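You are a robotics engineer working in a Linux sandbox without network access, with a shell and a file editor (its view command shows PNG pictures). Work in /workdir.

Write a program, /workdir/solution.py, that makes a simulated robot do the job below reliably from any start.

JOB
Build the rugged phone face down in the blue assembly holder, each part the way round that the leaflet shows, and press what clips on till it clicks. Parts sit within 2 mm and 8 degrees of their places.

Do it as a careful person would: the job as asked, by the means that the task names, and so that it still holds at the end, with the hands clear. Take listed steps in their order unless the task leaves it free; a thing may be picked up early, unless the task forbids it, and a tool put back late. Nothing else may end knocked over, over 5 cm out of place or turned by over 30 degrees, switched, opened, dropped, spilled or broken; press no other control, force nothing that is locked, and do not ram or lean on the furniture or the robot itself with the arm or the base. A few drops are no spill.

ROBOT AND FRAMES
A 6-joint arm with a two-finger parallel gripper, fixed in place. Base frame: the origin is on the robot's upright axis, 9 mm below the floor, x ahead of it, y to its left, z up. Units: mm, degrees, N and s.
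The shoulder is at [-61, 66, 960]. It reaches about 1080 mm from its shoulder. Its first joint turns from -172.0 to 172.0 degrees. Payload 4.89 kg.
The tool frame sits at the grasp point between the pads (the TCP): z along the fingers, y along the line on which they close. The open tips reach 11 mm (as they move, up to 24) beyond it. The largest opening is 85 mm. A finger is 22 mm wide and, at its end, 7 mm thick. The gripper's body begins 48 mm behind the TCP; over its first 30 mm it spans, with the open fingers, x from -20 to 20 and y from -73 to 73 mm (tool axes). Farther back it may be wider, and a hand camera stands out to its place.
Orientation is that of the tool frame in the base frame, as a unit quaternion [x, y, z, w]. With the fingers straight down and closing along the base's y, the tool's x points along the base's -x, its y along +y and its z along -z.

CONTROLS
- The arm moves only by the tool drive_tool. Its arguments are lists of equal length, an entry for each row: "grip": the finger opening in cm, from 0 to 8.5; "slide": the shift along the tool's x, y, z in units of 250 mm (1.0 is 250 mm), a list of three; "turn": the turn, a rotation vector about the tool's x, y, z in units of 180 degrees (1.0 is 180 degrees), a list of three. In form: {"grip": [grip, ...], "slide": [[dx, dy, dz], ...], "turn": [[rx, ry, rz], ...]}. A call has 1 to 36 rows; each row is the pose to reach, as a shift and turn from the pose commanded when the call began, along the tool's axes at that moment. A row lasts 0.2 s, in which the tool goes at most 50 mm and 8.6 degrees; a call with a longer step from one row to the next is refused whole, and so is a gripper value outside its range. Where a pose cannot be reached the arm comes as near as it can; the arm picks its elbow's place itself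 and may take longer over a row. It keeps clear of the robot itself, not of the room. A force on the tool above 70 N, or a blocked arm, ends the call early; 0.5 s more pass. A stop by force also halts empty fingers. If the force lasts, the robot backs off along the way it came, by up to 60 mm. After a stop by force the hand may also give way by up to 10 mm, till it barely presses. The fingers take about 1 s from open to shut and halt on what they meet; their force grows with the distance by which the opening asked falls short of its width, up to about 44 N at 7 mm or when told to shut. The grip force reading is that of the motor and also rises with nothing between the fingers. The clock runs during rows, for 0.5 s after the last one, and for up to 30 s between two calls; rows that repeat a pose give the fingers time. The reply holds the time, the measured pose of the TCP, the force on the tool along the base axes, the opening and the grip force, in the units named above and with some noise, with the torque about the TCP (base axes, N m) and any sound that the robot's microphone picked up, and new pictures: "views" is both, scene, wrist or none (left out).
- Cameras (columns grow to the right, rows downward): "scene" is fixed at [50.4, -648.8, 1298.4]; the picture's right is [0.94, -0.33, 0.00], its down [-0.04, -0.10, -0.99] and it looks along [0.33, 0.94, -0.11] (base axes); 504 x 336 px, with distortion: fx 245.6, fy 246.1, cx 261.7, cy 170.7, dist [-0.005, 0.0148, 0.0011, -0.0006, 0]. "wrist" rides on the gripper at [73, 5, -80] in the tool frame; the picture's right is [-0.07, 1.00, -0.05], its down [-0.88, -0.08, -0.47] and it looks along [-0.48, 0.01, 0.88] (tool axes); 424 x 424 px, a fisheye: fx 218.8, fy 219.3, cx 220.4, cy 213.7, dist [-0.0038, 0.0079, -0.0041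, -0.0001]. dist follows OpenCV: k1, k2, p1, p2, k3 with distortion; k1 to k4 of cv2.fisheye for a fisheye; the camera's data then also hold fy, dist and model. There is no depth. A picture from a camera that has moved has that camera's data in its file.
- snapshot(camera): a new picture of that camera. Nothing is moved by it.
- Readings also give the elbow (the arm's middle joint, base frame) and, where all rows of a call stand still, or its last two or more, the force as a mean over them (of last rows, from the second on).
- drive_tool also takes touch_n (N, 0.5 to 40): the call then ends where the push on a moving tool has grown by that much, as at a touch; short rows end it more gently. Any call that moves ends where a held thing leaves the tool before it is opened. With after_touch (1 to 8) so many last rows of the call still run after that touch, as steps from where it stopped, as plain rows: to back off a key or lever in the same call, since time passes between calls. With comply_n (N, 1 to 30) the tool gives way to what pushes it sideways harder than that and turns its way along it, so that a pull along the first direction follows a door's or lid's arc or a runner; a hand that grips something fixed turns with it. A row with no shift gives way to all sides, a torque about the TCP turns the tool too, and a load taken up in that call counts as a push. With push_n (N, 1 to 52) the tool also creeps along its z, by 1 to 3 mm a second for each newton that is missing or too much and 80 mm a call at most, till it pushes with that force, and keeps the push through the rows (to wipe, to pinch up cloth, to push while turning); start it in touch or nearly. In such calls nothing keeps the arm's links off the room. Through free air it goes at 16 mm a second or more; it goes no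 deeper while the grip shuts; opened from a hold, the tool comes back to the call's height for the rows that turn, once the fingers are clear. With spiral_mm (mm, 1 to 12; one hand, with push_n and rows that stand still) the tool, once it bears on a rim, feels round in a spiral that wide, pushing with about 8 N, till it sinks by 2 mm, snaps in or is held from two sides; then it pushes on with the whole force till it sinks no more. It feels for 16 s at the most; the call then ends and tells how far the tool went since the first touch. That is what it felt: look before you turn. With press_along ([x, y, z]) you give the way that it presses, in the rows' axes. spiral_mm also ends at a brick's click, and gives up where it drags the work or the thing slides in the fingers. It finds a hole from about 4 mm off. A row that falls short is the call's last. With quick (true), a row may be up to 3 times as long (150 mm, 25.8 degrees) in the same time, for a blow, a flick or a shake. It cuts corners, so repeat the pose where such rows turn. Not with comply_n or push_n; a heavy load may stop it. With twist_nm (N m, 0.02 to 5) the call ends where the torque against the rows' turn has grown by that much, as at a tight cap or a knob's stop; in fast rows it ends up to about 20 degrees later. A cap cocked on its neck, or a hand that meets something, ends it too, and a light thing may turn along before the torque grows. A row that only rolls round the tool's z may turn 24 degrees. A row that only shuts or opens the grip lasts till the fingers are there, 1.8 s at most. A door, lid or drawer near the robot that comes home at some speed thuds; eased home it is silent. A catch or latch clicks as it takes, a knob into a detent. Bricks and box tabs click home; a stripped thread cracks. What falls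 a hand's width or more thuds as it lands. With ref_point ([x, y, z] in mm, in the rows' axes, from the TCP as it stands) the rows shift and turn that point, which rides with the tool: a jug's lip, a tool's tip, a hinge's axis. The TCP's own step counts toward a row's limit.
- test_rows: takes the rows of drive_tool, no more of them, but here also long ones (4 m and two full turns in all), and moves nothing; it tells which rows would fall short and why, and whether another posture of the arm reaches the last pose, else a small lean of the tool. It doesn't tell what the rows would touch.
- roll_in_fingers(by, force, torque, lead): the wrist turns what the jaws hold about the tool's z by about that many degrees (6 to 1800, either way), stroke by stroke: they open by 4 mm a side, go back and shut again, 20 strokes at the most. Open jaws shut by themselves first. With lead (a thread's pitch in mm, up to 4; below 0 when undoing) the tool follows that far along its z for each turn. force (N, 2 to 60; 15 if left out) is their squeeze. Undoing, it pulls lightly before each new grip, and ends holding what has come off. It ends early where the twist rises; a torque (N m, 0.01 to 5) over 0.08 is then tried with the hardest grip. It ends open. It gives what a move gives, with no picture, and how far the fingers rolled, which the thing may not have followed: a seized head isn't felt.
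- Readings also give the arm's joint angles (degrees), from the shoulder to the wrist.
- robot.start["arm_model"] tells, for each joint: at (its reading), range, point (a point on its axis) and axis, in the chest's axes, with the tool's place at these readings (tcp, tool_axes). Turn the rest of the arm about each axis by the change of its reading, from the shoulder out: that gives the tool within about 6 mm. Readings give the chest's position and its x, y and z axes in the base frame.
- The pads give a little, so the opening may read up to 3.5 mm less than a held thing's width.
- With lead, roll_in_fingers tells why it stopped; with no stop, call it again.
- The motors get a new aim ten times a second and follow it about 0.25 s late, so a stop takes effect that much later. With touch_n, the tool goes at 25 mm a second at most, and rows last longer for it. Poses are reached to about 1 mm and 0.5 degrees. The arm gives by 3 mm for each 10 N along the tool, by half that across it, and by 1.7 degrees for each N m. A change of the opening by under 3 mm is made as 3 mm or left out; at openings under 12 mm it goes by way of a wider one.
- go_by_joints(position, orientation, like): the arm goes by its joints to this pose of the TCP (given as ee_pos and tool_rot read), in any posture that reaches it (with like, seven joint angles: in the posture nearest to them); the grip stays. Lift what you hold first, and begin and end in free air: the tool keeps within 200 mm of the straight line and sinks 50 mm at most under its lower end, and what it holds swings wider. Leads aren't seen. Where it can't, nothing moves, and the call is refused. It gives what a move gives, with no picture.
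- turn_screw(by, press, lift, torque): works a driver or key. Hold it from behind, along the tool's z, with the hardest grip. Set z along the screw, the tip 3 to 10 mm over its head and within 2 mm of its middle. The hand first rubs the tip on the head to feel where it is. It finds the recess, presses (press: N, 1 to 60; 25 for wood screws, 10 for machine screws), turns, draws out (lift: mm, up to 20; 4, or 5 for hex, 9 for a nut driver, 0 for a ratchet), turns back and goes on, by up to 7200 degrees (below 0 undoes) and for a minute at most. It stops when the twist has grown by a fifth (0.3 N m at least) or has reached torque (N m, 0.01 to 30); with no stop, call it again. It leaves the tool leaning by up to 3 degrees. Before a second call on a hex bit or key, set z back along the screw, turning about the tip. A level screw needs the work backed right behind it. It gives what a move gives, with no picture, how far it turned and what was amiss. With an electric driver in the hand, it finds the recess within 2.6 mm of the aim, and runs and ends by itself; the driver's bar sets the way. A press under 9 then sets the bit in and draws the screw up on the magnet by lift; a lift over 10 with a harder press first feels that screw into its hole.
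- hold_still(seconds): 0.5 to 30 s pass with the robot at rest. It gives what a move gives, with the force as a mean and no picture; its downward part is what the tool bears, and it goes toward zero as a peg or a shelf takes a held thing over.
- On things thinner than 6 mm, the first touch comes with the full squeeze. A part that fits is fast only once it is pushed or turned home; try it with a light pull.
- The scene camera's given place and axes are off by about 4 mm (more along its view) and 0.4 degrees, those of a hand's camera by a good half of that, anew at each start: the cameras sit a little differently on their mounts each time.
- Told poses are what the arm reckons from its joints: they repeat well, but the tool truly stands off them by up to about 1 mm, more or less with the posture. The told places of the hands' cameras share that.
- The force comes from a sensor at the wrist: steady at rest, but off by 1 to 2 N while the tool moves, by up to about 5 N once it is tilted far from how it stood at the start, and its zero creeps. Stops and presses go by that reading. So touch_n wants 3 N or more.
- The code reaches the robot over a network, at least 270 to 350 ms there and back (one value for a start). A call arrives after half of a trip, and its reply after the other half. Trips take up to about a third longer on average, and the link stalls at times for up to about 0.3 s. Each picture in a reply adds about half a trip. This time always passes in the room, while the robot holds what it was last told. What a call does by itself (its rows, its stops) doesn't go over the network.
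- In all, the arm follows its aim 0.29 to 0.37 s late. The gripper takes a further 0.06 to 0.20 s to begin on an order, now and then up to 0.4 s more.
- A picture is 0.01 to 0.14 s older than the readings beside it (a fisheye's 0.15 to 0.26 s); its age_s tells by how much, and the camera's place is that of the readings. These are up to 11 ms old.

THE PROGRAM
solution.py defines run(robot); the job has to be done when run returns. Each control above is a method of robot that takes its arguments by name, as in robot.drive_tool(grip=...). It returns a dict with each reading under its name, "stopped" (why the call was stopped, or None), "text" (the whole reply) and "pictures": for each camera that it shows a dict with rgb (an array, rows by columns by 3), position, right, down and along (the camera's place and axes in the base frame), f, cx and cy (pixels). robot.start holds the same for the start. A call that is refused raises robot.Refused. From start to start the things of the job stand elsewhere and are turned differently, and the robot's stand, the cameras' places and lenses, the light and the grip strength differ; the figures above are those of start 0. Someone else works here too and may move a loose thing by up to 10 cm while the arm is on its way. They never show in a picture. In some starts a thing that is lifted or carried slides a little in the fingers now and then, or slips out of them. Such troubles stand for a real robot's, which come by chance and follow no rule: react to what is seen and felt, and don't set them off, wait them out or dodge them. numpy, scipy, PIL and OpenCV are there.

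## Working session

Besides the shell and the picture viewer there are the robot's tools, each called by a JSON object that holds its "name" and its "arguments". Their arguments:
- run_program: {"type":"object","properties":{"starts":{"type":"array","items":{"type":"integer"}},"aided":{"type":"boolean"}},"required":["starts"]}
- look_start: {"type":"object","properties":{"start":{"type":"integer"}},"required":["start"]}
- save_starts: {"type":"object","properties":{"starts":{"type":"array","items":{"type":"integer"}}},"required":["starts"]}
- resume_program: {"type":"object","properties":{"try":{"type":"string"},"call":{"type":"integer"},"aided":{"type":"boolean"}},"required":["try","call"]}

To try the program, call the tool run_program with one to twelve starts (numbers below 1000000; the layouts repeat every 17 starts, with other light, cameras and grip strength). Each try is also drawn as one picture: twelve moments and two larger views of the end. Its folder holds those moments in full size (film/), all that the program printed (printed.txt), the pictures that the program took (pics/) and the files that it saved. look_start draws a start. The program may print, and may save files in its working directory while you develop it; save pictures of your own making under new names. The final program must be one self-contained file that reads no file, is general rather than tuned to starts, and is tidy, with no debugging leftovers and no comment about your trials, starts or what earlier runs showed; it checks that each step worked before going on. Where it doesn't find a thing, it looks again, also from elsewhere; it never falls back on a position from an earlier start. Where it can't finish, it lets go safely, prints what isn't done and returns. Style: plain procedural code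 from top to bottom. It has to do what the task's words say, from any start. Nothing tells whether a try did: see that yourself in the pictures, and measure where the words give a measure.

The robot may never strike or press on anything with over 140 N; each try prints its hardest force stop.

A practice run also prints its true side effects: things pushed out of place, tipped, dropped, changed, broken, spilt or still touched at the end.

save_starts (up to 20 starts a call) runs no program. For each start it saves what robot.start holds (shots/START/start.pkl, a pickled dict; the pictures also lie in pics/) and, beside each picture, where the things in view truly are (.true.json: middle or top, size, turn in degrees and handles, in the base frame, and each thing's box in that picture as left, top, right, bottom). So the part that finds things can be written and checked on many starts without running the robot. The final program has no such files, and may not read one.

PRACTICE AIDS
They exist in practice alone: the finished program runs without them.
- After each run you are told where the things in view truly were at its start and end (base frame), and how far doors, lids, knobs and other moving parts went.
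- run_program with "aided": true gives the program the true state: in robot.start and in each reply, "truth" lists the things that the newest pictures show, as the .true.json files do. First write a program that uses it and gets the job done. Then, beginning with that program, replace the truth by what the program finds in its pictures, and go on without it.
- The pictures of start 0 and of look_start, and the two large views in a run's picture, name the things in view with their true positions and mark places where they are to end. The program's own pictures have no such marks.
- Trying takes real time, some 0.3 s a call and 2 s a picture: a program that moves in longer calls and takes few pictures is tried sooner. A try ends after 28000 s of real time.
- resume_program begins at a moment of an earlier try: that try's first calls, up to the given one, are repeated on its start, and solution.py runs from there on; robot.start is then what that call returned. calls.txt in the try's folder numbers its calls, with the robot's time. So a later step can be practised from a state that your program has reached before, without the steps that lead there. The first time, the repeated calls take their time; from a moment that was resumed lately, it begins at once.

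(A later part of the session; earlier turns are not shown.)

View /workdir/runs/002_start1/pics/000_scene.png

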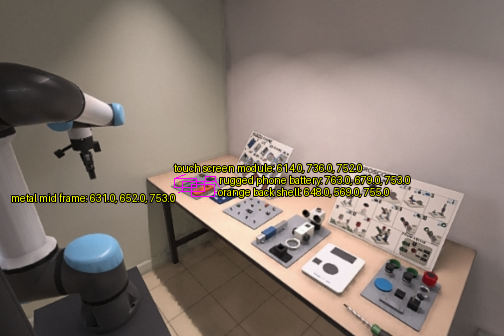

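```bash
cd /workdir && python3 -c "
import pickle,json
for s in range(17):
    d=pickle.load(open(f'shots/{s}/start.pkl','rb'))
    print(s,d['ee_pos'],d['tool_rot'],d['pictures']['scene']['position'],d['pictures']['scene']['along'],d['pictures']['scene']['f'],d['pictures']['wrist']['position']-d['ee_pos'],d['pictures']['wrist']['along'],d['pictures']['wrist']['f'],d['pictures']['wrist']['rgb'].shape,d['pictures']['wrist']['model'])
    T={}
    for c in ('scene','wrist'):
        for t in json.load(open(f'shots/{s}/pics/000_{c}.true.json'))['things']: T[t['name']]=t
    for t in T.values(): print('    ',{k:v for k,v in t.items() if k!='box'})
"
python3 -c "
import pickle,numpy as np
from PIL import Image
ims=[pickle.load(open(f'/workdir/shots/{s}/start.pkl','rb'))['pictures'] for s in range(17)]
W=Image.new('RGB',(504*4,336*4))
for i in range(16): W.paste(Image.fromarray(ims[i]['scene']['rgb']),(504*(i%4),336*(i//4)))
W.save('/workdir/pics/scenes.png')
W=Image.new('RGB',(424*4,424*4))
for i in range(16): W.paste(Image.fromarray(ims[i]['wrist']['rgb']),(424*(i%4),424*(i//4)))
W.save('/workdir/pics/wrists.png')
"
```

```text
0 [151.0, 450.8, 1009.8] [0.0, 1.0, 0.0, 0.0] [  50.4 -648.8 1298.4] [ 0.3299  0.9378 -0.1081] 245.6 [-72.8   5.4  79.3] [ 0.476   0.0154 -0.8794] 218.8 (424, 424, 3) fisheye
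     {'name': 'touch screen module', 'centre': [572.0, 721.0, 764.0], 'size': [58.0, 132.0, 4.0], 'yaw': -89.0, 'tilt': 0, 'foot_top_z': [762.0, 766.0]}
     {'name': 'rugged phone battery', 'centre': [710.0, 636.0, 765.0], 'size': [46.0, 52.0, 6.0], 'yaw': -89.0, 'tilt': 0, 'foot_top_z': [762.0, 768.0]}
     {'name': 'metal mid frame', 'centre': [573.0, 634.0, 764.0], 'size': [58.0, 132.0, 5.0], 'yaw': -89.0, 'tilt': 0, 'foot_top_z': [762.0, 767.0]}
     {'name': 'orange back shell', 'centre': [574.0, 547.0, 767.0], 'size': [58.0, 132.0, 10.0], 'yaw': -89.0, 'tilt': 0, 'foot_top_z': [762.0, 772.0]}
     {'name': 'black lens guard', 'centre': [645.0, 182.0, 764.0], 'size': [36.0, 19.0, 5.0], 'yaw': -90.0, 'tilt': 0, 'foot_top_z': [762.0, 767.0]}
1 [128.6, 496.6, 1030.8] [0.0, 1.0, 0.0, 0.0] [  50.7 -649.1 1447.1] [ 0.5629  0.7213 -0.4037] 254.6 [-76.6  -0.9  82.3] [ 0.4578 -0.0112 -0.889 ] 222.4 (424, 424, 3) fisheye
     {'name': 'touch screen module', 'centre': [614.0, 736.0, 752.0], 'size': [57.0, 129.0, 4.0], 'yaw': -78.0, 'tilt': 0, 'foot_top_z': [750.0, 754.0]}
     {'name': 'logic board', 'centre': [747.0, 765.0, 752.0], 'size': [49.0, 33.0, 3.0], 'yaw': 86.0, 'tilt': 0, 'foot_top_z': [750.0, 753.0]}
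     {'name': 'rugged phone battery', 'centre': [763.0, 679.0, 753.0], 'size': [45.0, 51.0, 6.0], 'yaw': -78.0, 'tilt': 0, 'foot_top_z': [750.0, 756.0]}
     {'name': 'metal mid frame', 'centre': [631.0, 652.0, 753.0], 'size': [57.0, 129.0, 5.0], 'yaw': -78.0, 'tilt': 0, 'foot_top_z': [750.0, 755.0]}
     {'name': 'orange back shell', 'centre': [648.0, 569.0, 755.0], 'size': [57.0, 129.0, 10.0], 'yaw': -78.0, 'tilt': 0, 'foot_top_z': [751.0, 760.0]}
2 [555.8, 72.0, 1018.3] [0.0, 1.0, 0.0, 0.0] [ 400.5  499.6 1453.8] [ 0.4359 -0.2616 -0.8611] 222.7 [-76.6   1.3  85.3] [ 0.4867 -0.0522 -0.872 ] 222.1 (424, 424, 3) fisheye
     {'name': 'touch screen module', 'centre': [741.0, 563.0, 759.0], 'size': [56.0, 128.0, 4.0], 'yaw': 86.0, 'tilt': 0, 'foot_top_z': [757.0, 761.0]}
     {'name': 'logic board', 'centre': [876.0, 549.0, 759.0], 'size': [48.0, 33.0, 3.0], 'yaw': -91.0, 'tilt': 0, 'foot_top_z': [757.0, 760.0]}
     {'name': 'ringer speaker', 'centre': [847.0, -41.0, 761.0], 'size': [19.0, 15.0, 6.0], 'yaw': 100.0, 'tilt': 0, 'foot_top_z': [758.0, 764.0]}
     {'name': 'green port board', 'centre': [799.0, 108.0, 761.0], 'size': [23.0, 15.0, 6.0], 'yaw': -113.0, 'tilt': 0, 'foot_top_z': [758.0, 764.0]}
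     {'name': 'rugged phone battery', 'centre': [864.0, 466.0, 760.0], 'size': [45.0, 50.0, 6.0], 'yaw': -95.0, 'tilt': 0, 'foot_top_z': [757.0, 763.0]}
     {'name': 'metal mid frame', 'centre': [732.0, 479.0, 760.0], 'size': [56.0, 128.0, 5.0], 'yaw': -95.0, 'tilt': 0, 'foot_top_z': [757.0, 762.0]}
     {'name': 'orange link strip', 'centre': [856.0, 385.0, 760.0], 'size': [15.0, 70.0, 5.0], 'yaw': -95.0, 'tilt': 0, 'foot_top_z': [757.0, 762.0]}
     {'name': 'orange back shell', 'centre': [719.0, 388.0, 762.0], 'size': [56.0, 128.0, 9.0], 'yaw': 83.0, 'tilt': 0, 'foot_top_z': [758.0, 767.0]}
     {'name': 'black lens guard', 'centre': [801.0, 32.0, 761.0], 'size': [35.0, 18.0, 5.0], 'yaw': -91.0, 'tilt': 0, 'foot_top_z': [758.0, 763.0]}
     {'name': 'module board', 'centre': [826.0, 32.0, 752.0], 'size': [211.0, 223.0, 13.0], 'yaw': -91.0, 'tilt': 0, 'foot_top_z': [745.0, 758.0]}
     {'name': 'square microscope column', 'centre': [741.0, -173.0, 770.0], 'size': [31.0, 31.0, 186.0], 'yaw': -95.0, 'tilt': 90, 'foot_top_z': [755.0, 786.0]}
     {'name': 'black column foot', 'centre': [657.0, -278.0, 769.0], 'size': [94.0, 45.0, 37.0], 'yaw': -95.0, 'tilt': 0, 'foot_top_z': [751.0, 788.0]}
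3 [548.2, 118.7, 981.0] [0.0, 1.0, 0.0, 0.001] [  51.   649.7 1286. ] [ 0.8011 -0.1938 -0.5662] 284.6 [-79.7  -1.6  84.4] [ 0.4767 -0.0576 -0.8772] 208.6 (424, 424, 3) fisheye
     {'name': 'touch screen module', 'centre': [660.0, 572.0, 751.0], 'size': [56.0, 127.0, 4.0], 'yaw': -89.0, 'tilt': 0, 'foot_top_z': [749.0, 753.0]}
     {'name': 'logic board', 'centre': [794.0, 578.0, 751.0], 'size': [48.0, 33.0, 3.0], 'yaw': 75.0, 'tilt': 0, 'foot_top_z': [749.0, 752.0]}
     {'name': 'green port board', 'centre': [724.0, 119.0, 753.0], 'size': [23.0, 15.0, 6.0], 'yaw': -79.0, 'tilt': 0, 'foot_top_z': [750.0, 756.0]}
     {'name': 'rugged phone battery', 'centre': [793.0, 492.0, 752.0], 'size': [44.0, 50.0, 6.0], 'yaw': -89.0, 'tilt': 0, 'foot_top_z': [749.0, 755.0]}
     {'name': 'metal mid frame', 'centre': [662.0, 489.0, 752.0], 'size': [56.0, 127.0, 5.0], 'yaw': -89.0, 'tilt': 0, 'foot_top_z': [749.0, 754.0]}
     {'name': 'copper shield can', 'centre': [815.0, 3.0, 753.0], 'size': [13.0, 21.0, 5.0], 'yaw': -95.0, 'tilt': 0, 'foot_top_z': [750.0, 755.0]}
     {'name': 'orange link strip', 'centre': [795.0, 409.0, 752.0], 'size': [14.0, 69.0, 5.0], 'yaw': -89.0, 'tilt': 0, 'foot_top_z': [749.0, 754.0]}
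     {'name': 'orange back shell', 'centre': [664.0, 405.0, 754.0], 'size': [56.0, 127.0, 9.0], 'yaw': -89.0, 'tilt': 0, 'foot_top_z': [749.0, 759.0]}
     {'name': 'black lens guard', 'centre': [712.0, 38.0, 753.0], 'size': [35.0, 18.0, 5.0], 'yaw': -95.0, 'tilt': 0, 'foot_top_z': [750.0, 755.0]}
     {'name': 'module board', 'centre': [739.0, 36.0, 744.0], 'size': [221.0, 233.0, 14.0], 'yaw': -95.0, 'tilt': 0, 'foot_top_z': [737.0, 750.0]}
     {'name': 'square microscope column', 'centre': [638.0, -162.0, 765.0], 'size': [34.0, 34.0, 203.0], 'yaw': -96.0, 'tilt': 90, 'foot_top_z': [747.0, 782.0]}
4 [520.4, 145.8, 1044.9] [0.0, 1.0, -0.001, 0.001] [ 399.9  499.7 1439.7] [-0.106  -0.2859 -0.9524] 207.2 [-74.1   4.4  79.5] [ 0.4376 -0.0385 -0.8984] 213.1 (424, 424, 3) fisheye
     {'name': 'touch screen module', 'centre': [561.0, 670.0, 746.0], 'size': [57.0, 131.0, 4.0], 'yaw': -86.0, 'tilt': 0, 'foot_top_z': [744.0, 748.0]}
     {'name': 'logic board', 'centre': [692.0, 679.0, 745.0], 'size': [49.0, 34.0, 3.0], 'yaw': 105.0, 'tilt': 0, 'foot_top_z': [744.0, 747.0]}
     {'name': 'ringer speaker', 'centre': [650.0, 79.0, 748.0], 'size': [20.0, 16.0, 6.0], 'yaw': -113.0, 'tilt': 0, 'foot_top_z': [745.0, 751.0]}
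     {'name': 'green port board', 'centre': [619.0, 246.0, 748.0], 'size': [24.0, 16.0, 6.0], 'yaw': 89.0, 'tilt': 0, 'foot_top_z': [745.0, 751.0]}
     {'name': 'rugged phone battery', 'centre': [701.0, 593.0, 747.0], 'size': [46.0, 51.0, 6.0], 'yaw': -86.0, 'tilt': 0, 'foot_top_z': [744.0, 750.0]}
     {'name': 'metal mid frame', 'centre': [566.0, 584.0, 746.0], 'size': [57.0, 131.0, 5.0], 'yaw': -86.0, 'tilt': 0, 'foot_top_z': [744.0, 749.0]}
     {'name': 'copper shield can', 'centre': [704.0, 125.0, 747.0], 'size': [14.0, 22.0, 5.0], 'yaw': -98.0, 'tilt': 0, 'foot_top_z': [745.0, 750.0]}
     {'name': 'orange link strip', 'centre': [707.0, 508.0, 746.0], 'size': [15.0, 71.0, 5.0], 'yaw': -86.0, 'tilt': 0, 'foot_top_z': [744.0, 749.0]}
     {'name': 'orange back shell', 'centre': [571.0, 499.0, 749.0], 'size': [57.0, 131.0, 10.0], 'yaw': -86.0, 'tilt': 0, 'foot_top_z': [744.0, 754.0]}
     {'name': 'black lens guard', 'centre': [608.0, 165.0, 747.0], 'size': [36.0, 19.0, 5.0], 'yaw': -98.0, 'tilt': 0, 'foot_top_z': [745.0, 750.0]}
     {'name': 'module board', 'centre': [633.0, 161.0, 738.0], 'size': [221.0, 224.0, 14.0], 'yaw': -98.0, 'tilt': 0, 'foot_top_z': [731.0, 745.0]}
     {'name': 'square microscope column', 'centre': [639.0, -64.0, 755.0], 'size': [30.0, 30.0, 178.0], 'yaw': -89.0, 'tilt': 90, 'foot_top_z': [740.0, 770.0]}
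     {'name': 'black column foot', 'centre': [570.0, -172.0, 754.0], 'size': [90.0, 43.0, 36.0], 'yaw': -89.0, 'tilt': 0, 'foot_top_z': [736.0, 772.0]}
5 [403.9, 364.6, 988.3] [-0.001, 1.0, 0.0, -0.001] [ 399.7 -499.2 1445.8] [-0.2223  0.6347 -0.7401] 281.2 [-84.3  -1.7  84.2] [ 0.3653 -0.0191 -0.9306] 218.8 (424, 424, 3) fisheye
     {'name': 'touch screen module', 'centre': [593.0, 706.0, 751.0], 'size': [55.0, 124.0, 4.0], 'yaw': -74.0, 'tilt': 0, 'foot_top_z': [749.0, 753.0]}
     {'name': 'logic board', 'centre': [717.0, 741.0, 750.0], 'size': [47.0, 32.0, 3.0], 'yaw': -74.0, 'tilt': 0, 'foot_top_z': [749.0, 752.0]}
     {'name': 'ringer speaker', 'centre': [788.0, 135.0, 752.0], 'size': [19.0, 15.0, 6.0], 'yaw': -95.0, 'tilt': 0, 'foot_top_z': [749.0, 755.0]}
     {'name': 'green port board', 'centre': [690.0, 265.0, 752.0], 'size': [23.0, 15.0, 5.0], 'yaw': -65.0, 'tilt': 0, 'foot_top_z': [749.0, 755.0]}
     {'name': 'rugged phone battery', 'centre': [739.0, 662.0, 752.0], 'size': [43.0, 49.0, 6.0], 'yaw': -74.0, 'tilt': 0, 'foot_top_z': [749.0, 755.0]}
     {'name': 'metal mid frame', 'centre': [615.0, 627.0, 751.0], 'size': [55.0, 124.0, 5.0], 'yaw': -74.0, 'tilt': 0, 'foot_top_z': [749.0, 754.0]}
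     {'name': 'copper shield can', 'centre': [826.0, 198.0, 751.0], 'size': [13.0, 21.0, 5.0], 'yaw': -75.0, 'tilt': 0, 'foot_top_z': [749.0, 754.0]}
     {'name': 'orange link strip', 'centre': [761.0, 584.0, 751.0], 'size': [14.0, 68.0, 5.0], 'yaw': -74.0, 'tilt': 0, 'foot_top_z': [749.0, 754.0]}
     {'name': 'orange back shell', 'centre': [637.0, 548.0, 754.0], 'size': [55.0, 124.0, 9.0], 'yaw': -74.0, 'tilt': 0, 'foot_top_z': [749.0, 758.0]}
     {'name': 'black lens guard', 'centre': [713.0, 194.0, 751.0], 'size': [34.0, 18.0, 5.0], 'yaw': -75.0, 'tilt': 0, 'foot_top_z': [749.0, 754.0]}
     {'name': 'phone parts board', 'centre': [665.0, 641.0, 746.0], 'size': [241.0, 254.0, 19.0], 'yaw': -74.0, 'tilt': 0, 'foot_top_z': [737.0, 756.0]}
     {'name': 'module board', 'centre': [739.0, 201.0, 743.0], 'size': [210.0, 245.0, 12.0], 'yaw': -75.0, 'tilt': 0, 'foot_top_z': [737.0, 749.0]}
6 [468.5, 294.3, 984.0] [0.0, 1.0, 0.0, 0.0] [  49.8 -649.1 1454.1] [-0.1398  0.8026 -0.5799] 276.1 [-75.6  -1.9  85.3] [ 0.5031 -0.0288 -0.8637] 213.3 (424, 424, 3) fisheye
     {'name': 'touch screen module', 'centre': [486.0, 649.0, 759.0], 'size': [55.0, 124.0, 4.0], 'yaw': -86.0, 'tilt': 0, 'foot_top_z': [757.0, 761.0]}
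     {'name': 'logic board', 'centre': [618.0, 660.0, 758.0], 'size': [47.0, 32.0, 3.0], 'yaw': 114.0, 'tilt': 0, 'foot_top_z': [757.0, 760.0]}
     {'name': 'ringer speaker', 'centre': [601.0, 77.0, 760.0], 'size': [19.0, 15.0, 6.0], 'yaw': -91.0, 'tilt': 0, 'foot_top_z': [757.0, 763.0]}
     {'name': 'green port board', 'centre': [553.0, 235.0, 760.0], 'size': [23.0, 15.0, 5.0], 'yaw': -91.0, 'tilt': 0, 'foot_top_z': [757.0, 763.0]}
     {'name': 'rugged phone battery', 'centre': [621.0, 577.0, 760.0], 'size': [43.0, 49.0, 6.0], 'yaw': -86.0, 'tilt': 0, 'foot_top_z': [757.0, 763.0]}
     {'name': 'metal mid frame', 'centre': [493.0, 567.0, 759.0], 'size': [55.0, 124.0, 5.0], 'yaw': -86.0, 'tilt': 0, 'foot_top_z': [757.0, 762.0]}
     {'name': 'copper shield can', 'centre': [653.0, 126.0, 760.0], 'size': [13.0, 21.0, 5.0], 'yaw': 109.0, 'tilt': 0, 'foot_top_z': [757.0, 762.0]}
     {'name': 'white card reader', 'centre': [602.0, 177.0, 760.0], 'size': [13.0, 10.0, 5.0], 'yaw': 82.0, 'tilt': 0, 'foot_top_z': [757.0, 762.0]}
     {'name': 'orange link strip', 'centre': [627.0, 497.0, 759.0], 'size': [14.0, 68.0, 5.0], 'yaw': -86.0, 'tilt': 0, 'foot_top_z': [757.0, 762.0]}
     {'name': 'orange back shell', 'centre': [499.0, 486.0, 762.0], 'size': [55.0, 124.0, 9.0], 'yaw': -86.0, 'tilt': 0, 'foot_top_z': [757.0, 766.0]}
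     {'name': 'black lens guard', 'centre': [552.0, 156.0, 760.0], 'size': [34.0, 18.0, 5.0], 'yaw': -91.0, 'tilt': 0, 'foot_top_z': [757.0, 762.0]}
     {'name': 'module board', 'centre': [577.0, 156.0, 751.0], 'size': [222.0, 222.0, 13.0], 'yaw': -91.0, 'tilt': 0, 'foot_top_z': [745.0, 757.0]}
     {'name': 'phone parts board', 'centre': [544.0, 571.0, 754.0], 'size': [241.0, 254.0, 19.0], 'yaw': -86.0, 'tilt': 0, 'foot_top_z': [745.0, 764.0]}
     {'name': 'square microscope column', 'centre': [581.0, -57.0, 772.0], 'size': [33.0, 33.0, 198.0], 'yaw': -87.0, 'tilt': 90, 'foot_top_z': [755.0, 788.0]}
7 [435.9, 477.0, 1071.3] [0.0, 1.0, 0.0, 0.0] [  51.   649.9 1294.6] [ 0.7919 -0.0409 -0.6093] 269.1 [-79.6   2.2  79. ] [ 0.3755  0.0466 -0.9257] 221.6 (424, 424, 3) fisheye
     {'name': 'touch screen module', 'centre': [547.0, 758.0, 760.0], 'size': [56.0, 128.0, 4.0], 'yaw': 94.0, 'tilt': 0, 'foot_top_z': [758.0, 762.0]}
     {'name': 'logic board', 'centre': [686.0, 766.0, 759.0], 'size': [48.0, 33.0, 3.0], 'yaw': -88.0, 'tilt': 0, 'foot_top_z': [758.0, 761.0]}
     {'name': 'ringer speaker', 'centre': [714.0, 155.0, 761.0], 'size': [19.0, 15.0, 6.0], 'yaw': -112.0, 'tilt': 0, 'foot_top_z': [758.0, 764.0]}
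     {'name': 'green port board', 'centre': [631.0, 290.0, 761.0], 'size': [23.0, 15.0, 6.0], 'yaw': -109.0, 'tilt': 0, 'foot_top_z': [758.0, 764.0]}
     {'name': 'rugged phone battery', 'centre': [687.0, 680.0, 761.0], 'size': [44.0, 50.0, 6.0], 'yaw': -87.0, 'tilt': 0, 'foot_top_z': [758.0, 764.0]}
     {'name': 'metal mid frame', 'centre': [555.0, 673.0, 760.0], 'size': [56.0, 128.0, 5.0], 'yaw': -87.0, 'tilt': 0, 'foot_top_z': [758.0, 763.0]}
     {'name': 'orange link strip', 'centre': [691.0, 598.0, 760.0], 'size': [14.0, 70.0, 5.0], 'yaw': -87.0, 'tilt': 0, 'foot_top_z': [758.0, 763.0]}
     {'name': 'orange back shell', 'centre': [559.0, 589.0, 763.0], 'size': [56.0, 128.0, 9.0], 'yaw': 93.0, 'tilt': 0, 'foot_top_z': [758.0, 768.0]}
     {'name': 'black lens guard', 'centre': [651.0, 216.0, 761.0], 'size': [35.0, 18.0, 5.0], 'yaw': -79.0, 'tilt': 0, 'foot_top_z': [758.0, 763.0]}
     {'name': 'phone parts board', 'centre': [608.0, 676.0, 755.0], 'size': [247.0, 261.0, 19.0], 'yaw': -87.0, 'tilt': 0, 'foot_top_z': [745.0, 765.0]}
8 [515.5, -295.2, 1046.7] [0.0, 1.0, 0.0, 0.0] [  50.6  649.2 1284.3] [ 0.5297 -0.6526 -0.5418] 269.8 [-76.   -2.9  81.7] [ 0.4953  0.0693 -0.866 ] 223.0 (424, 424, 3) fisheye
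     {'name': 'touch screen module', 'centre': [676.0, 523.0, 750.0], 'size': [58.0, 131.0, 4.0], 'yaw': -91.0, 'tilt': 0, 'foot_top_z': [748.0, 752.0]}
     {'name': 'logic board', 'centre': [809.0, 524.0, 749.0], 'size': [50.0, 34.0, 3.0], 'yaw': -95.0, 'tilt': 0, 'foot_top_z': [748.0, 751.0]}
     {'name': 'ringer speaker', 'centre': [666.0, -75.0, 750.0], 'size': [20.0, 16.0, 6.0], 'yaw': 70.0, 'tilt': 0, 'foot_top_z': [747.0, 753.0]}
     {'name': 'green port board', 'centre': [722.0, 75.0, 750.0], 'size': [24.0, 16.0, 6.0], 'yaw': 26.0, 'tilt': 0, 'foot_top_z': [747.0, 753.0]}
     {'name': 'rugged phone battery', 'centre': [811.0, 435.0, 751.0], 'size': [46.0, 52.0, 6.0], 'yaw': -91.0, 'tilt': 0, 'foot_top_z': [748.0, 754.0]}
     {'name': 'metal mid frame', 'centre': [675.0, 437.0, 750.0], 'size': [58.0, 131.0, 5.0], 'yaw': -91.0, 'tilt': 0, 'foot_top_z': [748.0, 753.0]}
     {'name': 'orange link strip', 'centre': [810.0, 350.0, 750.0], 'size': [15.0, 72.0, 5.0], 'yaw': -91.0, 'tilt': 0, 'foot_top_z': [748.0, 753.0]}
     {'name': 'orange back shell', 'centre': [674.0, 350.0, 753.0], 'size': [58.0, 131.0, 10.0], 'yaw': -91.0, 'tilt': 0, 'foot_top_z': [748.0, 758.0]}
< truncated lines 100-126 >
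..., 'centre': [893.0, 469.0, 755.0], 'size': [49.0, 33.0, 3.0], 'yaw': 84.0, 'tilt': 0, 'foot_top_z': [753.0, 756.0]}
     {'name': 'ringer speaker', 'centre': [800.0, -122.0, 757.0], 'size': [20.0, 16.0, 6.0], 'yaw': -98.0, 'tilt': 0, 'foot_top_z': [754.0, 760.0]}
     {'name': 'green port board', 'centre': [707.0, 9.0, 757.0], 'size': [24.0, 16.0, 6.0], 'yaw': 126.0, 'tilt': 0, 'foot_top_z': [754.0, 760.0]}
     {'name': 'rugged phone battery', 'centre': [875.0, 391.0, 756.0], 'size': [45.0, 51.0, 6.0], 'yaw': -102.0, 'tilt': 0, 'foot_top_z': [753.0, 759.0]}
     {'name': 'metal mid frame', 'centre': [743.0, 419.0, 756.0], 'size': [57.0, 130.0, 5.0], 'yaw': -102.0, 'tilt': 0, 'foot_top_z': [753.0, 758.0]}
     {'name': 'copper shield can', 'centre': [837.0, -62.0, 757.0], 'size': [14.0, 22.0, 5.0], 'yaw': -76.0, 'tilt': 0, 'foot_top_z': [754.0, 759.0]}
     {'name': 'white card reader', 'centre': [846.0, -112.0, 757.0], 'size': [14.0, 11.0, 5.0], 'yaw': 95.0, 'tilt': 0, 'foot_top_z': [754.0, 759.0]}
     {'name': 'orange back shell', 'centre': [726.0, 336.0, 758.0], 'size': [57.0, 130.0, 10.0], 'yaw': -102.0, 'tilt': 0, 'foot_top_z': [754.0, 763.0]}
     {'name': 'black lens guard', 'centre': [731.0, -64.0, 757.0], 'size': [35.0, 19.0, 5.0], 'yaw': -76.0, 'tilt': 0, 'foot_top_z': [754.0, 759.0]}
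     {'name': 'black column foot', 'centre': [571.0, -354.0, 767.0], 'size': [103.0, 49.0, 41.0], 'yaw': -97.0, 'tilt': 0, 'foot_top_z': [747.0, 788.0]}
     {'name': 'square microscope column', 'centre': [665.0, -242.0, 768.0], 'size': [34.0, 34.0, 203.0], 'yaw': -97.0, 'tilt': 90, 'foot_top_z': [751.0, 785.0]}
     {'name': 'stand parts board', 'centre': [712.0, -329.0, 749.0], 'size': [220.0, 353.0, 16.0], 'yaw': -97.0, 'tilt': 0, 'foot_top_z': [740.0, 757.0]}
     {'name': 'white focus mount', 'centre': [706.0, -369.0, 776.0], 'size': [83.0, 168.0, 58.0], 'yaw': -97.0, 'tilt': 0, 'foot_top_z': [747.0, 805.0]}
11 [613.5, -78.7, 1068.0] [0.0, 1.0, 0.0, 0.0] [  51.   499.5 1280. ] [ 0.8088 -0.3777 -0.4508] 256.1 [-80.3  -0.5  83.7] [ 0.5057  0.0057 -0.8627] 203.0 (424, 424, 3) fisheye
     {'name': 'touch screen module', 'centre': [624.0, 725.0, 745.0], 'size': [55.0, 125.0, 4.0], 'yaw': -92.0, 'tilt': 0, 'foot_top_z': [743.0, 747.0]}
     {'name': 'logic board', 'centre': [751.0, 722.0, 744.0], 'size': [47.0, 32.0, 3.0], 'yaw': 100.0, 'tilt': 0, 'foot_top_z': [743.0, 745.0]}
     {'name': 'ringer speaker', 'centre': [700.0, 113.0, 746.0], 'size': [19.0, 15.0, 6.0], 'yaw': -91.0, 'tilt': 0, 'foot_top_z': [743.0, 749.0]}
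     {'name': 'green port board', 'centre': [655.0, 272.0, 746.0], 'size': [23.0, 15.0, 5.0], 'yaw': -91.0, 'tilt': 0, 'foot_top_z': [743.0, 749.0]}
     {'name': 'rugged phone battery', 'centre': [751.0, 640.0, 746.0], 'size': [43.0, 49.0, 6.0], 'yaw': -92.0, 'tilt': 0, 'foot_top_z': [743.0, 748.0]}
     {'name': 'metal mid frame', 'centre': [621.0, 643.0, 745.0], 'size': [55.0, 125.0, 5.0], 'yaw': -92.0, 'tilt': 0, 'foot_top_z': [743.0, 747.0]}
     {'name': 'copper shield can', 'centre': [749.0, 167.0, 745.0], 'size': [13.0, 21.0, 5.0], 'yaw': -70.0, 'tilt': 0, 'foot_top_z': [743.0, 748.0]}
     {'name': 'orange link strip', 'centre': [748.0, 560.0, 745.0], 'size': [14.0, 68.0, 5.0], 'yaw': -92.0, 'tilt': 0, 'foot_top_z': [743.0, 748.0]}
     {'name': 'orange back shell', 'centre': [619.0, 561.0, 748.0], 'size': [55.0, 125.0, 9.0], 'yaw': -92.0, 'tilt': 0, 'foot_top_z': [743.0, 752.0]}
     {'name': 'black lens guard', 'centre': [653.0, 193.0, 745.0], 'size': [34.0, 18.0, 5.0], 'yaw': -91.0, 'tilt': 0, 'foot_top_z': [743.0, 748.0]}
     {'name': 'square microscope column', 'centre': [615.0, -31.0, 758.0], 'size': [34.0, 34.0, 200.0], 'yaw': -91.0, 'tilt': 90, 'foot_top_z': [741.0, 775.0]}
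     {'name': 'white focus mount', 'centre': [667.0, -152.0, 765.0], 'size': [82.0, 166.0, 57.0], 'yaw': -91.0, 'tilt': 0, 'foot_top_z': [737.0, 794.0]}
     {'name': 'black column foot', 'centre': [534.0, -150.0, 757.0], 'size': [101.0, 49.0, 40.0], 'yaw': -91.0, 'tilt': 0, 'foot_top_z': [737.0, 777.0]}
     {'name': 'stereo microscope head', 'centre': [794.0, -145.0, 792.0], 'size': [97.0, 102.0, 111.0], 'yaw': -91.0, 'tilt': 0, 'foot_top_z': [737.0, 848.0]}
     {'name': 'stand parts board', 'centre': [669.0, -112.0, 738.0], 'size': [217.0, 348.0, 16.0], 'yaw': -91.0, 'tilt': 0, 'foot_top_z': [730.0, 746.0]}
     {'name': 'microscope base', 'centre': [676.0, -329.0, 740.0], 'size': [169.0, 224.0, 19.0], 'yaw': -91.0, 'tilt': 0, 'foot_top_z': [730.0, 749.0]}
12 [466.9, -56.1, 1044.2] [-0.001, 1.0, -0.001, 0.001] [ 220.8  499.6 1286.2] [ 0.6738 -0.3022 -0.6743] 255.5 [-78.3   4.4  83.4] [ 0.4765 -0.0603 -0.877 ] 204.6 (424, 424, 3) fisheye
     {'name': 'touch screen module', 'centre': [623.0, 615.0, 752.0], 'size': [57.0, 130.0, 4.0], 'yaw': -85.0, 'tilt': 0, 'foot_top_z': [750.0, 754.0]}
     {'name': 'logic board', 'centre': [754.0, 629.0, 751.0], 'size': [49.0, 34.0, 3.0], 'yaw': -88.0, 'tilt': 0, 'foot_top_z': [750.0, 753.0]}
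     {'name': 'ringer speaker', 'centre': [734.0, 73.0, 753.0], 'size': [20.0, 16.0, 6.0], 'yaw': 122.0, 'tilt': 0, 'foot_top_z': [750.0, 756.0]}
     {'name': 'green port board', 'centre': [618.0, 193.0, 753.0], 'size': [24.0, 16.0, 6.0], 'yaw': -85.0, 'tilt': 0, 'foot_top_z': [750.0, 756.0]}
     {'name': 'rugged phone battery', 'centre': [765.0, 541.0, 753.0], 'size': [45.0, 51.0, 6.0], 'yaw': -85.0, 'tilt': 0, 'foot_top_z': [750.0, 756.0]}
     {'name': 'metal mid frame', 'centre': [630.0, 530.0, 752.0], 'size': [57.0, 130.0, 5.0], 'yaw': -85.0, 'tilt': 0, 'foot_top_z': [750.0, 755.0]}
     {'name': 'copper shield can', 'centre': [763.0, 139.0, 752.0], 'size': [14.0, 22.0, 5.0], 'yaw': -68.0, 'tilt': 0, 'foot_top_z': [750.0, 755.0]}
     {'name': 'orange link strip', 'centre': [771.0, 457.0, 752.0], 'size': [15.0, 71.0, 5.0], 'yaw': -85.0, 'tilt': 0, 'foot_top_z': [750.0, 755.0]}
     {'name': 'orange back shell', 'centre': [650.0, 437.0, 755.0], 'size': [57.0, 130.0, 10.0], 'yaw': -87.0, 'tilt': 0, 'foot_top_z': [750.0, 760.0]}
     {'name': 'black lens guard', 'centre': [650.0, 121.0, 752.0], 'size': [35.0, 19.0, 5.0], 'yaw': -68.0, 'tilt': 0, 'foot_top_z': [750.0, 755.0]}
     {'name': 'square microscope column', 'centre': [686.0, -89.0, 764.0], 'size': [33.0, 33.0, 196.0], 'yaw': -84.0, 'tilt': 90, 'foot_top_z': [747.0, 780.0]}
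     {'name': 'black column foot', 'centre': [621.0, -213.0, 763.0], 'size': [99.0, 47.0, 39.0], 'yaw': -84.0, 'tilt': 0, 'foot_top_z': [743.0, 782.0]}
     {'name': 'module board', 'centre': [676.0, 132.0, 743.0], 'size': [217.0, 246.0, 13.0], 'yaw': -68.0, 'tilt': 0, 'foot_top_z': [737.0, 750.0]}
     {'name': 'stand parts board', 'centre': [748.0, -162.0, 745.0], 'size': [212.0, 340.0, 15.0], 'yaw': -84.0, 'tilt': 0, 'foot_top_z': [737.0, 753.0]}
     {'name': 'white focus mount', 'centre': [750.0, -201.0, 771.0], 'size': [80.0, 162.0, 56.0], 'yaw': -84.0, 'tilt': 0, 'foot_top_z': [743.0, 799.0]}
13 [406.1, 380.6, 1047.1] [0.0, 1.0, 0.0, 0.0] [ 400.6 -649.  1289. ] [ 0.5172  0.8099 -0.2767] 231.9 [-80.8  -1.7  84.6] [ 0.5041 -0.0252 -0.8633] 211.3 (424, 424, 3) fisheye
     {'name': 'touch screen module', 'centre': [604.0, 673.0, 753.0], 'size': [55.0, 124.0, 4.0], 'yaw': -71.0, 'tilt': 0, 'foot_top_z': [752.0, 755.0]}
     {'name': 'logic board', 'centre': [723.0, 712.0, 753.0], 'size': [47.0, 32.0, 3.0], 'yaw': -88.0, 'tilt': 0, 'foot_top_z': [752.0, 754.0]}
     {'name': 'green port board', 'centre': [714.0, 230.0, 755.0], 'size': [23.0, 15.0, 5.0], 'yaw': 103.0, 'tilt': 0, 'foot_top_z': [752.0, 758.0]}
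     {'name': 'rugged phone battery', 'centre': [752.0, 638.0, 754.0], 'size': [43.0, 49.0, 6.0], 'yaw': -71.0, 'tilt': 0, 'foot_top_z': [752.0, 757.0]}
     {'name': 'metal mid frame', 'centre': [630.0, 596.0, 754.0], 'size': [55.0, 124.0, 5.0], 'yaw': -71.0, 'tilt': 0, 'foot_top_z': [752.0, 756.0]}
     {'name': 'orange link strip', 'centre': [778.0, 562.0, 754.0], 'size': [14.0, 68.0, 5.0], 'yaw': -71.0, 'tilt': 0, 'foot_top_z': [752.0, 756.0]}
     {'name': 'orange back shell', 'centre': [657.0, 519.0, 756.0], 'size': [55.0, 124.0, 9.0], 'yaw': -71.0, 'tilt': 0, 'foot_top_z': [752.0, 761.0]}
     {'name': 'black lens guard', 'centre': [727.0, 157.0, 755.0], 'size': [34.0, 18.0, 5.0], 'yaw': -80.0, 'tilt': 0, 'foot_top_z': [752.0, 757.0]}
14 [585.9, 207.3, 1050.6] [0.0, 1.0, 0.0, -0.001] [ 220.7  499.9 1450.1] [ 0.5234 -0.0683 -0.8493] 290.0 [-75.1  -5.4  83.7] [ 0.492  -0.0022 -0.8706] 203.8 (424, 424, 3) fisheye
     {'name': 'touch screen module', 'centre': [524.0, 653.0, 755.0], 'size': [54.0, 122.0, 4.0], 'yaw': -90.0, 'tilt': 0, 'foot_top_z': [753.0, 757.0]}
     {'name': 'logic board', 'centre': [652.0, 656.0, 755.0], 'size': [46.0, 31.0, 3.0], 'yaw': -87.0, 'tilt': 0, 'foot_top_z': [753.0, 756.0]}
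     {'name': 'ringer speaker', 'centre': [590.0, 103.0, 757.0], 'size': [19.0, 15.0, 6.0], 'yaw': 93.0, 'tilt': 0, 'foot_top_z': [754.0, 760.0]}
     {'name': 'green port board', 'centre': [541.0, 239.0, 757.0], 'size': [22.0, 15.0, 5.0], 'yaw': 64.0, 'tilt': 0, 'foot_top_z': [754.0, 760.0]}
     {'name': 'rugged phone battery', 'centre': [651.0, 573.0, 756.0], 'size': [43.0, 48.0, 6.0], 'yaw': -90.0, 'tilt': 0, 'foot_top_z': [753.0, 759.0]}
     {'name': 'metal mid frame', 'centre': [524.0, 572.0, 756.0], 'size': [54.0, 122.0, 5.0], 'yaw': -90.0, 'tilt': 0, 'foot_top_z': [753.0, 758.0]}
     {'name': 'large camera', 'centre': [637.0, 99.0, 757.0], 'size': [12.0, 12.0, 6.0], 'yaw': 67.0, 'tilt': 0, 'foot_top_z': [754.0, 760.0]}
     {'name': 'copper shield can', 'centre': [640.0, 147.0, 757.0], 'size': [13.0, 20.0, 5.0], 'yaw': -91.0, 'tilt': 0, 'foot_top_z': [754.0, 759.0]}
     {'name': 'white card reader', 'centre': [587.0, 196.0, 757.0], 'size': [13.0, 10.0, 5.0], 'yaw': -114.0, 'tilt': 0, 'foot_top_z': [754.0, 759.0]}
     {'name': 'orange link strip', 'centre': [652.0, 494.0, 756.0], 'size': [14.0, 67.0, 5.0], 'yaw': -90.0, 'tilt': 0, 'foot_top_z': [753.0, 758.0]}
     {'name': 'orange back shell', 'centre': [525.0, 492.0, 758.0], 'size': [54.0, 122.0, 9.0], 'yaw': -90.0, 'tilt': 0, 'foot_top_z': [754.0, 762.0]}
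     {'name': 'black lens guard', 'centre': [535.0, 172.0, 757.0], 'size': [33.0, 18.0, 5.0], 'yaw': -91.0, 'tilt': 0, 'foot_top_z': [754.0, 759.0]}
     {'name': 'module board', 'centre': [562.0, 172.0, 748.0], 'size': [198.0, 233.0, 13.0], 'yaw': -91.0, 'tilt': 0, 'foot_top_z': [741.0, 754.0]}
     {'name': 'square microscope column', 'centre': [570.0, -43.0, 766.0], 'size': [31.0, 31.0, 184.0], 'yaw': -85.0, 'tilt': 90, 'foot_top_z': [751.0, 782.0]}
     {'name': 'stand parts board', 'centre': [628.0, -111.0, 748.0], 'size': [200.0, 320.0, 15.0], 'yaw': -85.0, 'tilt': 0, 'foot_top_z': [741.0, 756.0]}
     {'name': 'leaflet', 'centre': [870.0, 482.0, 876.0], 'size': [426.0, 195.0, 269.0], 'yaw': -82.0, 'tilt': 0, 'foot_top_z': [741.0, 1010.0]}
15 [560.5, -1.6, 1089.1] [0.0, 1.0, 0.0, 0.0] [  50.4  649.1 1457.2] [ 0.3155 -0.6629 -0.679 ] 238.0 [-78.3  -2.6  81.5] [ 0.4483 -0.0513 -0.8924] 235.7 (424, 424, 3) fisheye
     {'name': 'touch screen module', 'centre': [556.0, 650.0, 762.0], 'size': [54.0, 124.0, 4.0], 'yaw': -66.0, 'tilt': 0, 'foot_top_z': [760.0, 764.0]}
     {'name': 'logic board', 'centre': [674.0, 706.0, 762.0], 'size': [47.0, 32.0, 3.0], 'yaw': -84.0, 'tilt': 0, 'foot_top_z': [760.0, 763.0]}
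     {'name': 'ringer speaker', 'centre': [764.0, 88.0, 763.0], 'size': [19.0, 15.0, 6.0], 'yaw': 119.0, 'tilt': 0, 'foot_top_z': [761.0, 766.0]}
     {'name': 'green port board', 'centre': [697.0, 228.0, 763.0], 'size': [23.0, 15.0, 5.0], 'yaw': 78.0, 'tilt': 0, 'foot_top_z': [761.0, 766.0]}
     {'name': 'rugged phone battery', 'centre': [707.0, 629.0, 763.0], 'size': [43.0, 49.0, 6.0], 'yaw': -66.0, 'tilt': 0, 'foot_top_z': [760.0, 766.0]}
     {'name': 'metal mid frame', 'centre': [590.0, 576.0, 763.0], 'size': [54.0, 124.0, 5.0], 'yaw': -66.0, 'tilt': 0, 'foot_top_z': [760.0, 765.0]}
     {'name': 'copper shield can', 'centre': [803.0, 140.0, 763.0], 'size': [13.0, 21.0, 5.0], 'yaw': -83.0, 'tilt': 0, 'foot_top_z': [761.0, 765.0]}
     {'name': 'orange link strip', 'centre': [740.0, 557.0, 763.0], 'size': [14.0, 68.0, 5.0], 'yaw': -66.0, 'tilt': 0, 'foot_top_z': [760.0, 765.0]}
     {'name': 'orange back shell', 'centre': [624.0, 502.0, 765.0], 'size': [54.0, 124.0, 9.0], 'yaw': -66.0, 'tilt': 0, 'foot_top_z': [760.0, 770.0]}
     {'name': 'black lens guard', 'centre': [702.0, 152.0, 763.0], 'size': [34.0, 18.0, 5.0], 'yaw': -83.0, 'tilt': 0, 'foot_top_z': [761.0, 765.0]}
     {'name': 'square microscope column', 'centre': [644.0, -72.0, 775.0], 'size': [33.0, 33.0, 198.0], 'yaw': -86.0, 'tilt': 90, 'foot_top_z': [758.0, 792.0]}
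     {'name': 'black column foot', 'centre': [575.0, -196.0, 774.0], 'size': [100.0, 48.0, 40.0], 'yaw': -86.0, 'tilt': 0, 'foot_top_z': [754.0, 794.0]}
     {'name': 'stand parts board', 'centre': [705.0, -146.0, 756.0], 'size': [215.0, 344.0, 16.0], 'yaw': -86.0, 'tilt': 0, 'foot_top_z': [748.0, 764.0]}
     {'name': 'white focus mount', 'centre': [706.0, -186.0, 782.0], 'size': [81.0, 164.0, 56.0], 'yaw': -86.0, 'tilt': 0, 'foot_top_z': [754.0, 811.0]}
     {'name': 'module board', 'centre': [727.0, 155.0, 754.0], 'size': [209.0, 219.0, 13.0], 'yaw': -83.0, 'tilt': 0, 'foot_top_z': [748.0, 761.0]}
     {'name': 'stereo microscope head', 'centre': [831.0, -168.0, 809.0], 'size': [96.0, 101.0, 110.0], 'yaw': -86.0, 'tilt': 0, 'foot_top_z': [754.0, 864.0]}
16 [265.8, 383.0, 987.1] [-0.001, 1.0, 0.0, 0.0] [ 220.4 -648.8 1458. ] [ 0.3061  0.9242 -0.2283] 249.4 [-75.9   2.3  81.5] [ 0.4184 -0.0522 -0.9068] 199.8 (424, 424, 3) fisheye
     {'name': 'touch screen module', 'centre': [539.0, 732.0, 763.0], 'size': [55.0, 126.0, 4.0], 'yaw': -85.0, 'tilt': 0, 'foot_top_z': [761.0, 765.0]}
     {'name': 'ringer speaker', 'centre': [731.0, 119.0, 764.0], 'size': [19.0, 15.0, 6.0], 'yaw': -71.0, 'tilt': 0, 'foot_top_z': [761.0, 767.0]}
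     {'name': 'green port board', 'centre': [632.0, 253.0, 764.0], 'size': [23.0, 15.0, 6.0], 'yaw': -71.0, 'tilt': 0, 'foot_top_z': [761.0, 767.0]}
     {'name': 'rugged phone battery', 'centre': [675.0, 651.0, 764.0], 'size': [44.0, 50.0, 6.0], 'yaw': -87.0, 'tilt': 0, 'foot_top_z': [761.0, 766.0]}
     {'name': 'metal mid frame', 'centre': [544.0, 645.0, 763.0], 'size': [55.0, 126.0, 5.0], 'yaw': -87.0, 'tilt': 0, 'foot_top_z': [761.0, 766.0]}
     {'name': 'orange link strip', 'centre': [679.0, 570.0, 763.0], 'size': [14.0, 69.0, 5.0], 'yaw': -87.0, 'tilt': 0, 'foot_top_z': [761.0, 766.0]}
     {'name': 'orange back shell', 'centre': [548.0, 561.0, 766.0], 'size': [55.0, 126.0, 9.0], 'yaw': -87.0, 'tilt': 0, 'foot_top_z': [761.0, 770.0]}
     {'name': 'black lens guard', 'centre': [657.0, 178.0, 763.0], 'size': [34.0, 18.0, 5.0], 'yaw': -71.0, 'tilt': 0, 'foot_top_z': [761.0, 766.0]}
```

View /workdir/pics/scenes.png

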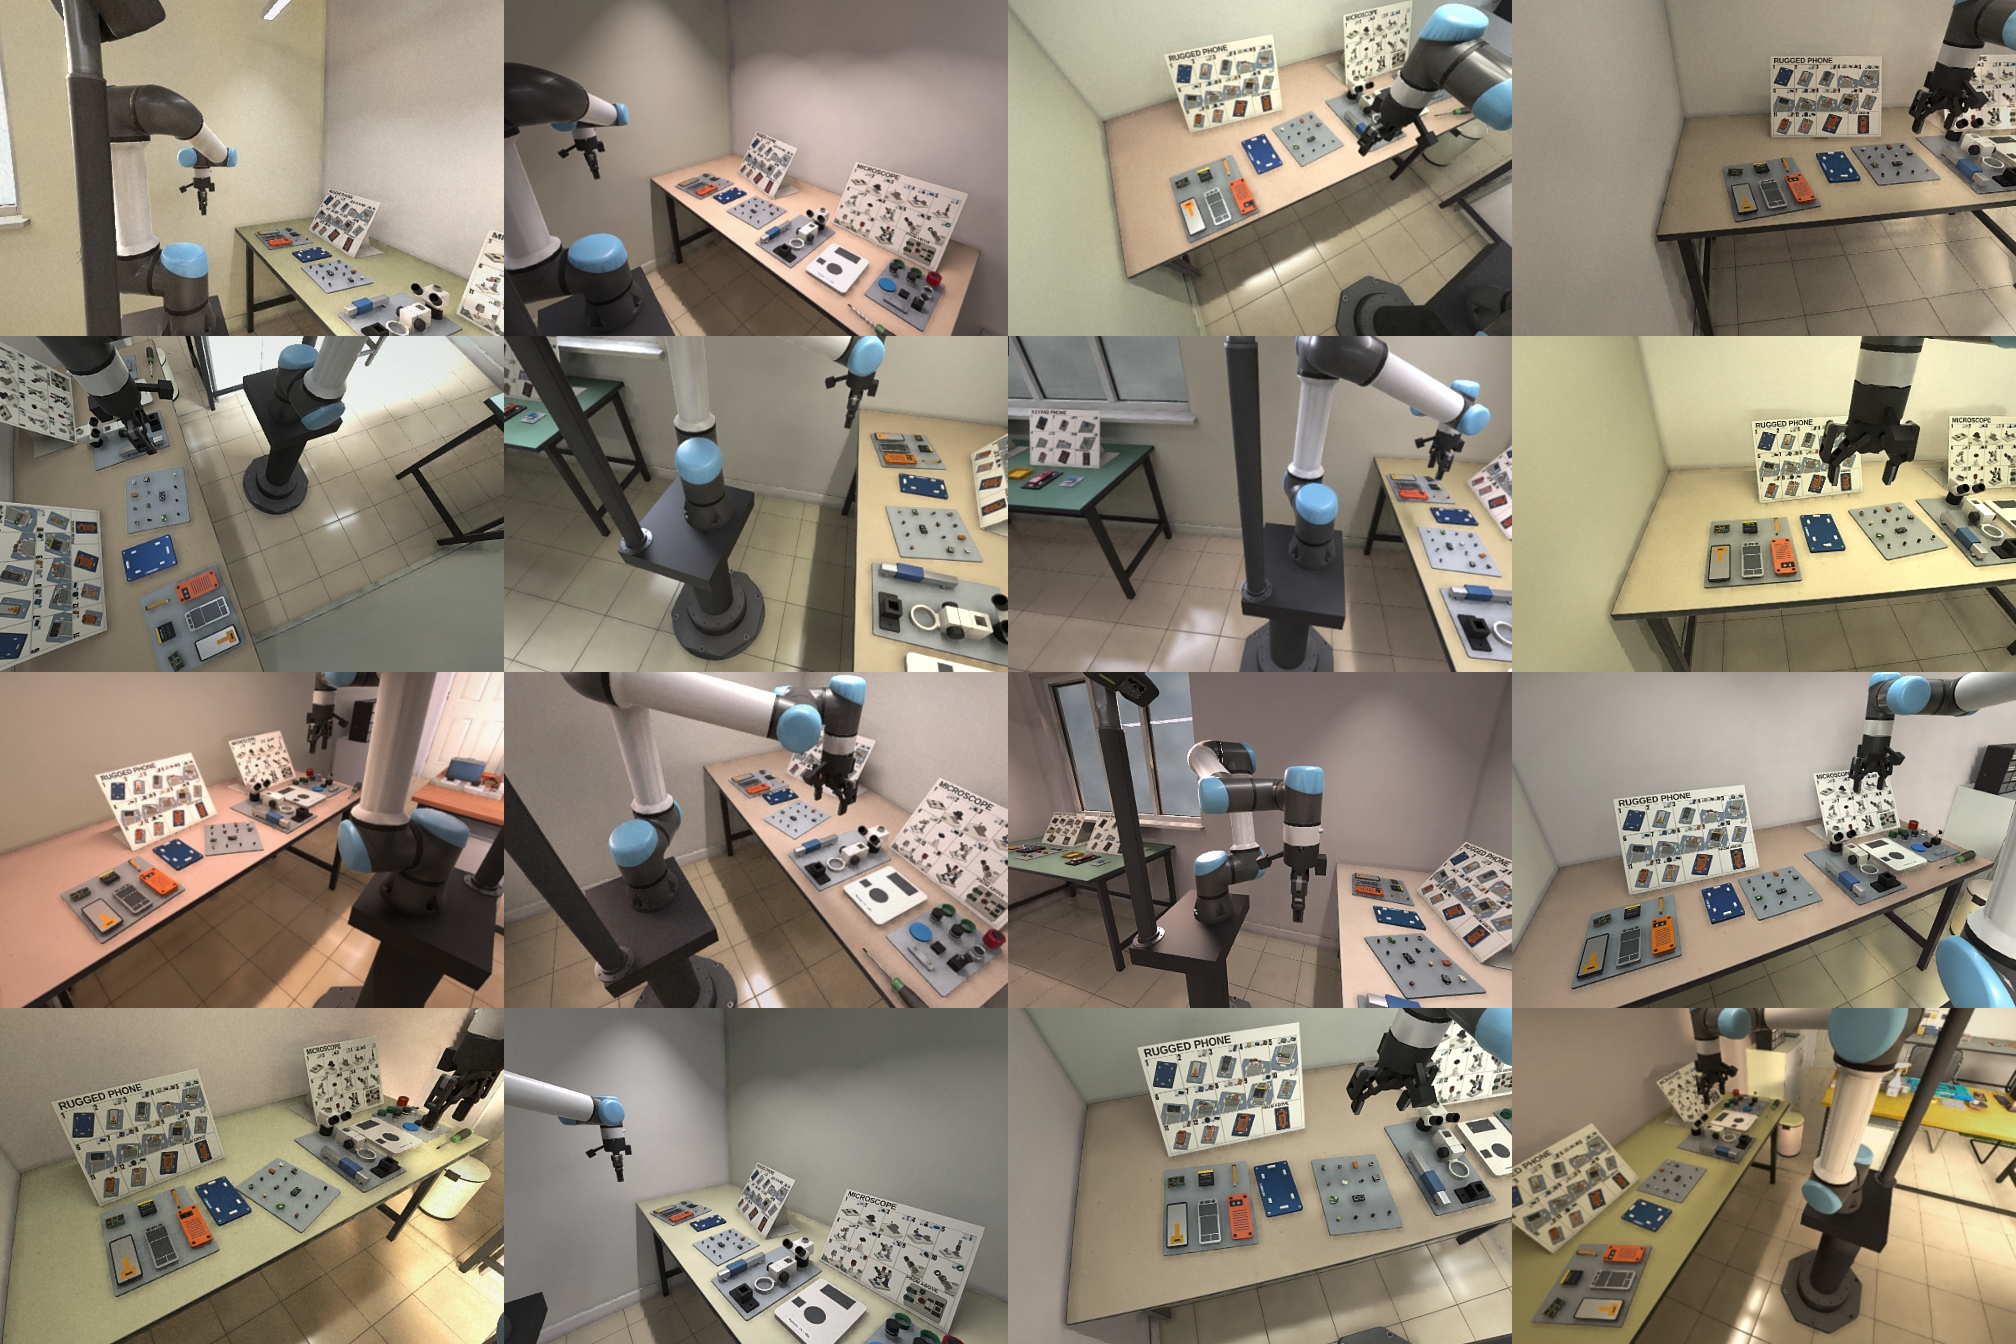

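```bash
mkdir -p /workdir/dev && cd /workdir && cat > dev/base.py <<'EOF'
import numpy as np, pickle, json
from scipy.spatial.transform import Rotation as Rot
DOWN = np.diag([-1.0, 1.0, -1.0])
S = {}
def rz(a): return Rot.from_euler('z', a, degrees=True).as_matrix()
def note(r):
    S['r'] = r
    S['p'] = np.array(r['ee_pos'], float); S['R'] = Rot.from_quat(r['tool_rot']).as_matrix()
    return r
def init(robot):
    S['robot'] = robot; note(robot.start); S['cp'] = S['p'].copy(); S['cR'] = S['R'].copy(); S['g'] = min(85, robot.start['finger_gap']); S['n'] = 0
def move(p=None, R=None, g=None, step=45, hold=0, **kw):
    p = S['cp'] if p is None else np.array(p, float); R = S['cR'] if R is None else R
    if g is not None: S['g'] = g
    d = S['cR'].T @ (p - S['cp']); w = Rot.from_matrix(S['cR'].T @ R).as_rotvec(degrees=True)
    n = int(max(1, np.ceil(np.linalg.norm(d) / step), np.ceil(np.linalg.norm(w) / 8.2)))
    fr = [(i + 1) / n for i in range(n)] + [1.0] * hold
    r = S['robot'].drive_tool(grip=[S['g'] / 10] * len(fr), slide=[(d * f / 250).tolist() for f in fr], turn=[(w * f / 180).tolist() for f in fr], **kw)
    note(r)
    if r['stopped'] or 'push_n' in kw: S['cp'] = S['p'].copy(); S['cR'] = S['R'].copy(); print('stopped', r['stopped'])
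    else: S['cp'] = p.copy(); S['cR'] = R
    return r
def snap(name):
    r = S['robot'].snapshot(camera='wrist')
    pic = dict(r['pictures']['wrist']); pic['truth'] = r.get('truth'); pic['p'] = S['p']; pic['R'] = S['R']; pic['gap'] = S['r']['finger_gap']
    pickle.dump(pic, open(name + '.pkl', 'wb'))
    return pic
EOF
cat dev/base.py - > solution.py <<'EOF'
def run(robot):
    init(robot)
    w = robot.start['pictures']['wrist']
    camt = S['R'].T @ (w['position'] - S['p']); along = S['R'].T @ w['along']
    def campose(c, R): return np.array(c, float) - R @ camt
    Rt = Rot.from_euler('y', 25, degrees=True).as_matrix() @ DOWN
    for i, y in enumerate((170, 370, 570)):
        r = move(campose((580, y, 1000), DOWN), DOWN, hold=2); print(r['text']); snap('over%d' % i)
    # leaflet
    yaw = 8; u = rz(yaw) @ [1, 0, 0]; v = rz(yaw) @ [0, 1, 0]
    R = rz(yaw) @ Rot.from_euler('y', -55, degrees=True).as_matrix() @ DOWN
    c0 = np.array([870, 482, 876.])
    r = move(campose(c0 - 300 * u + [0, 0, 130], R), R, hold=2); print(r['text']); p = snap('leaf')
    print(p['truth'])
EOF
```

```text
(no output)
```

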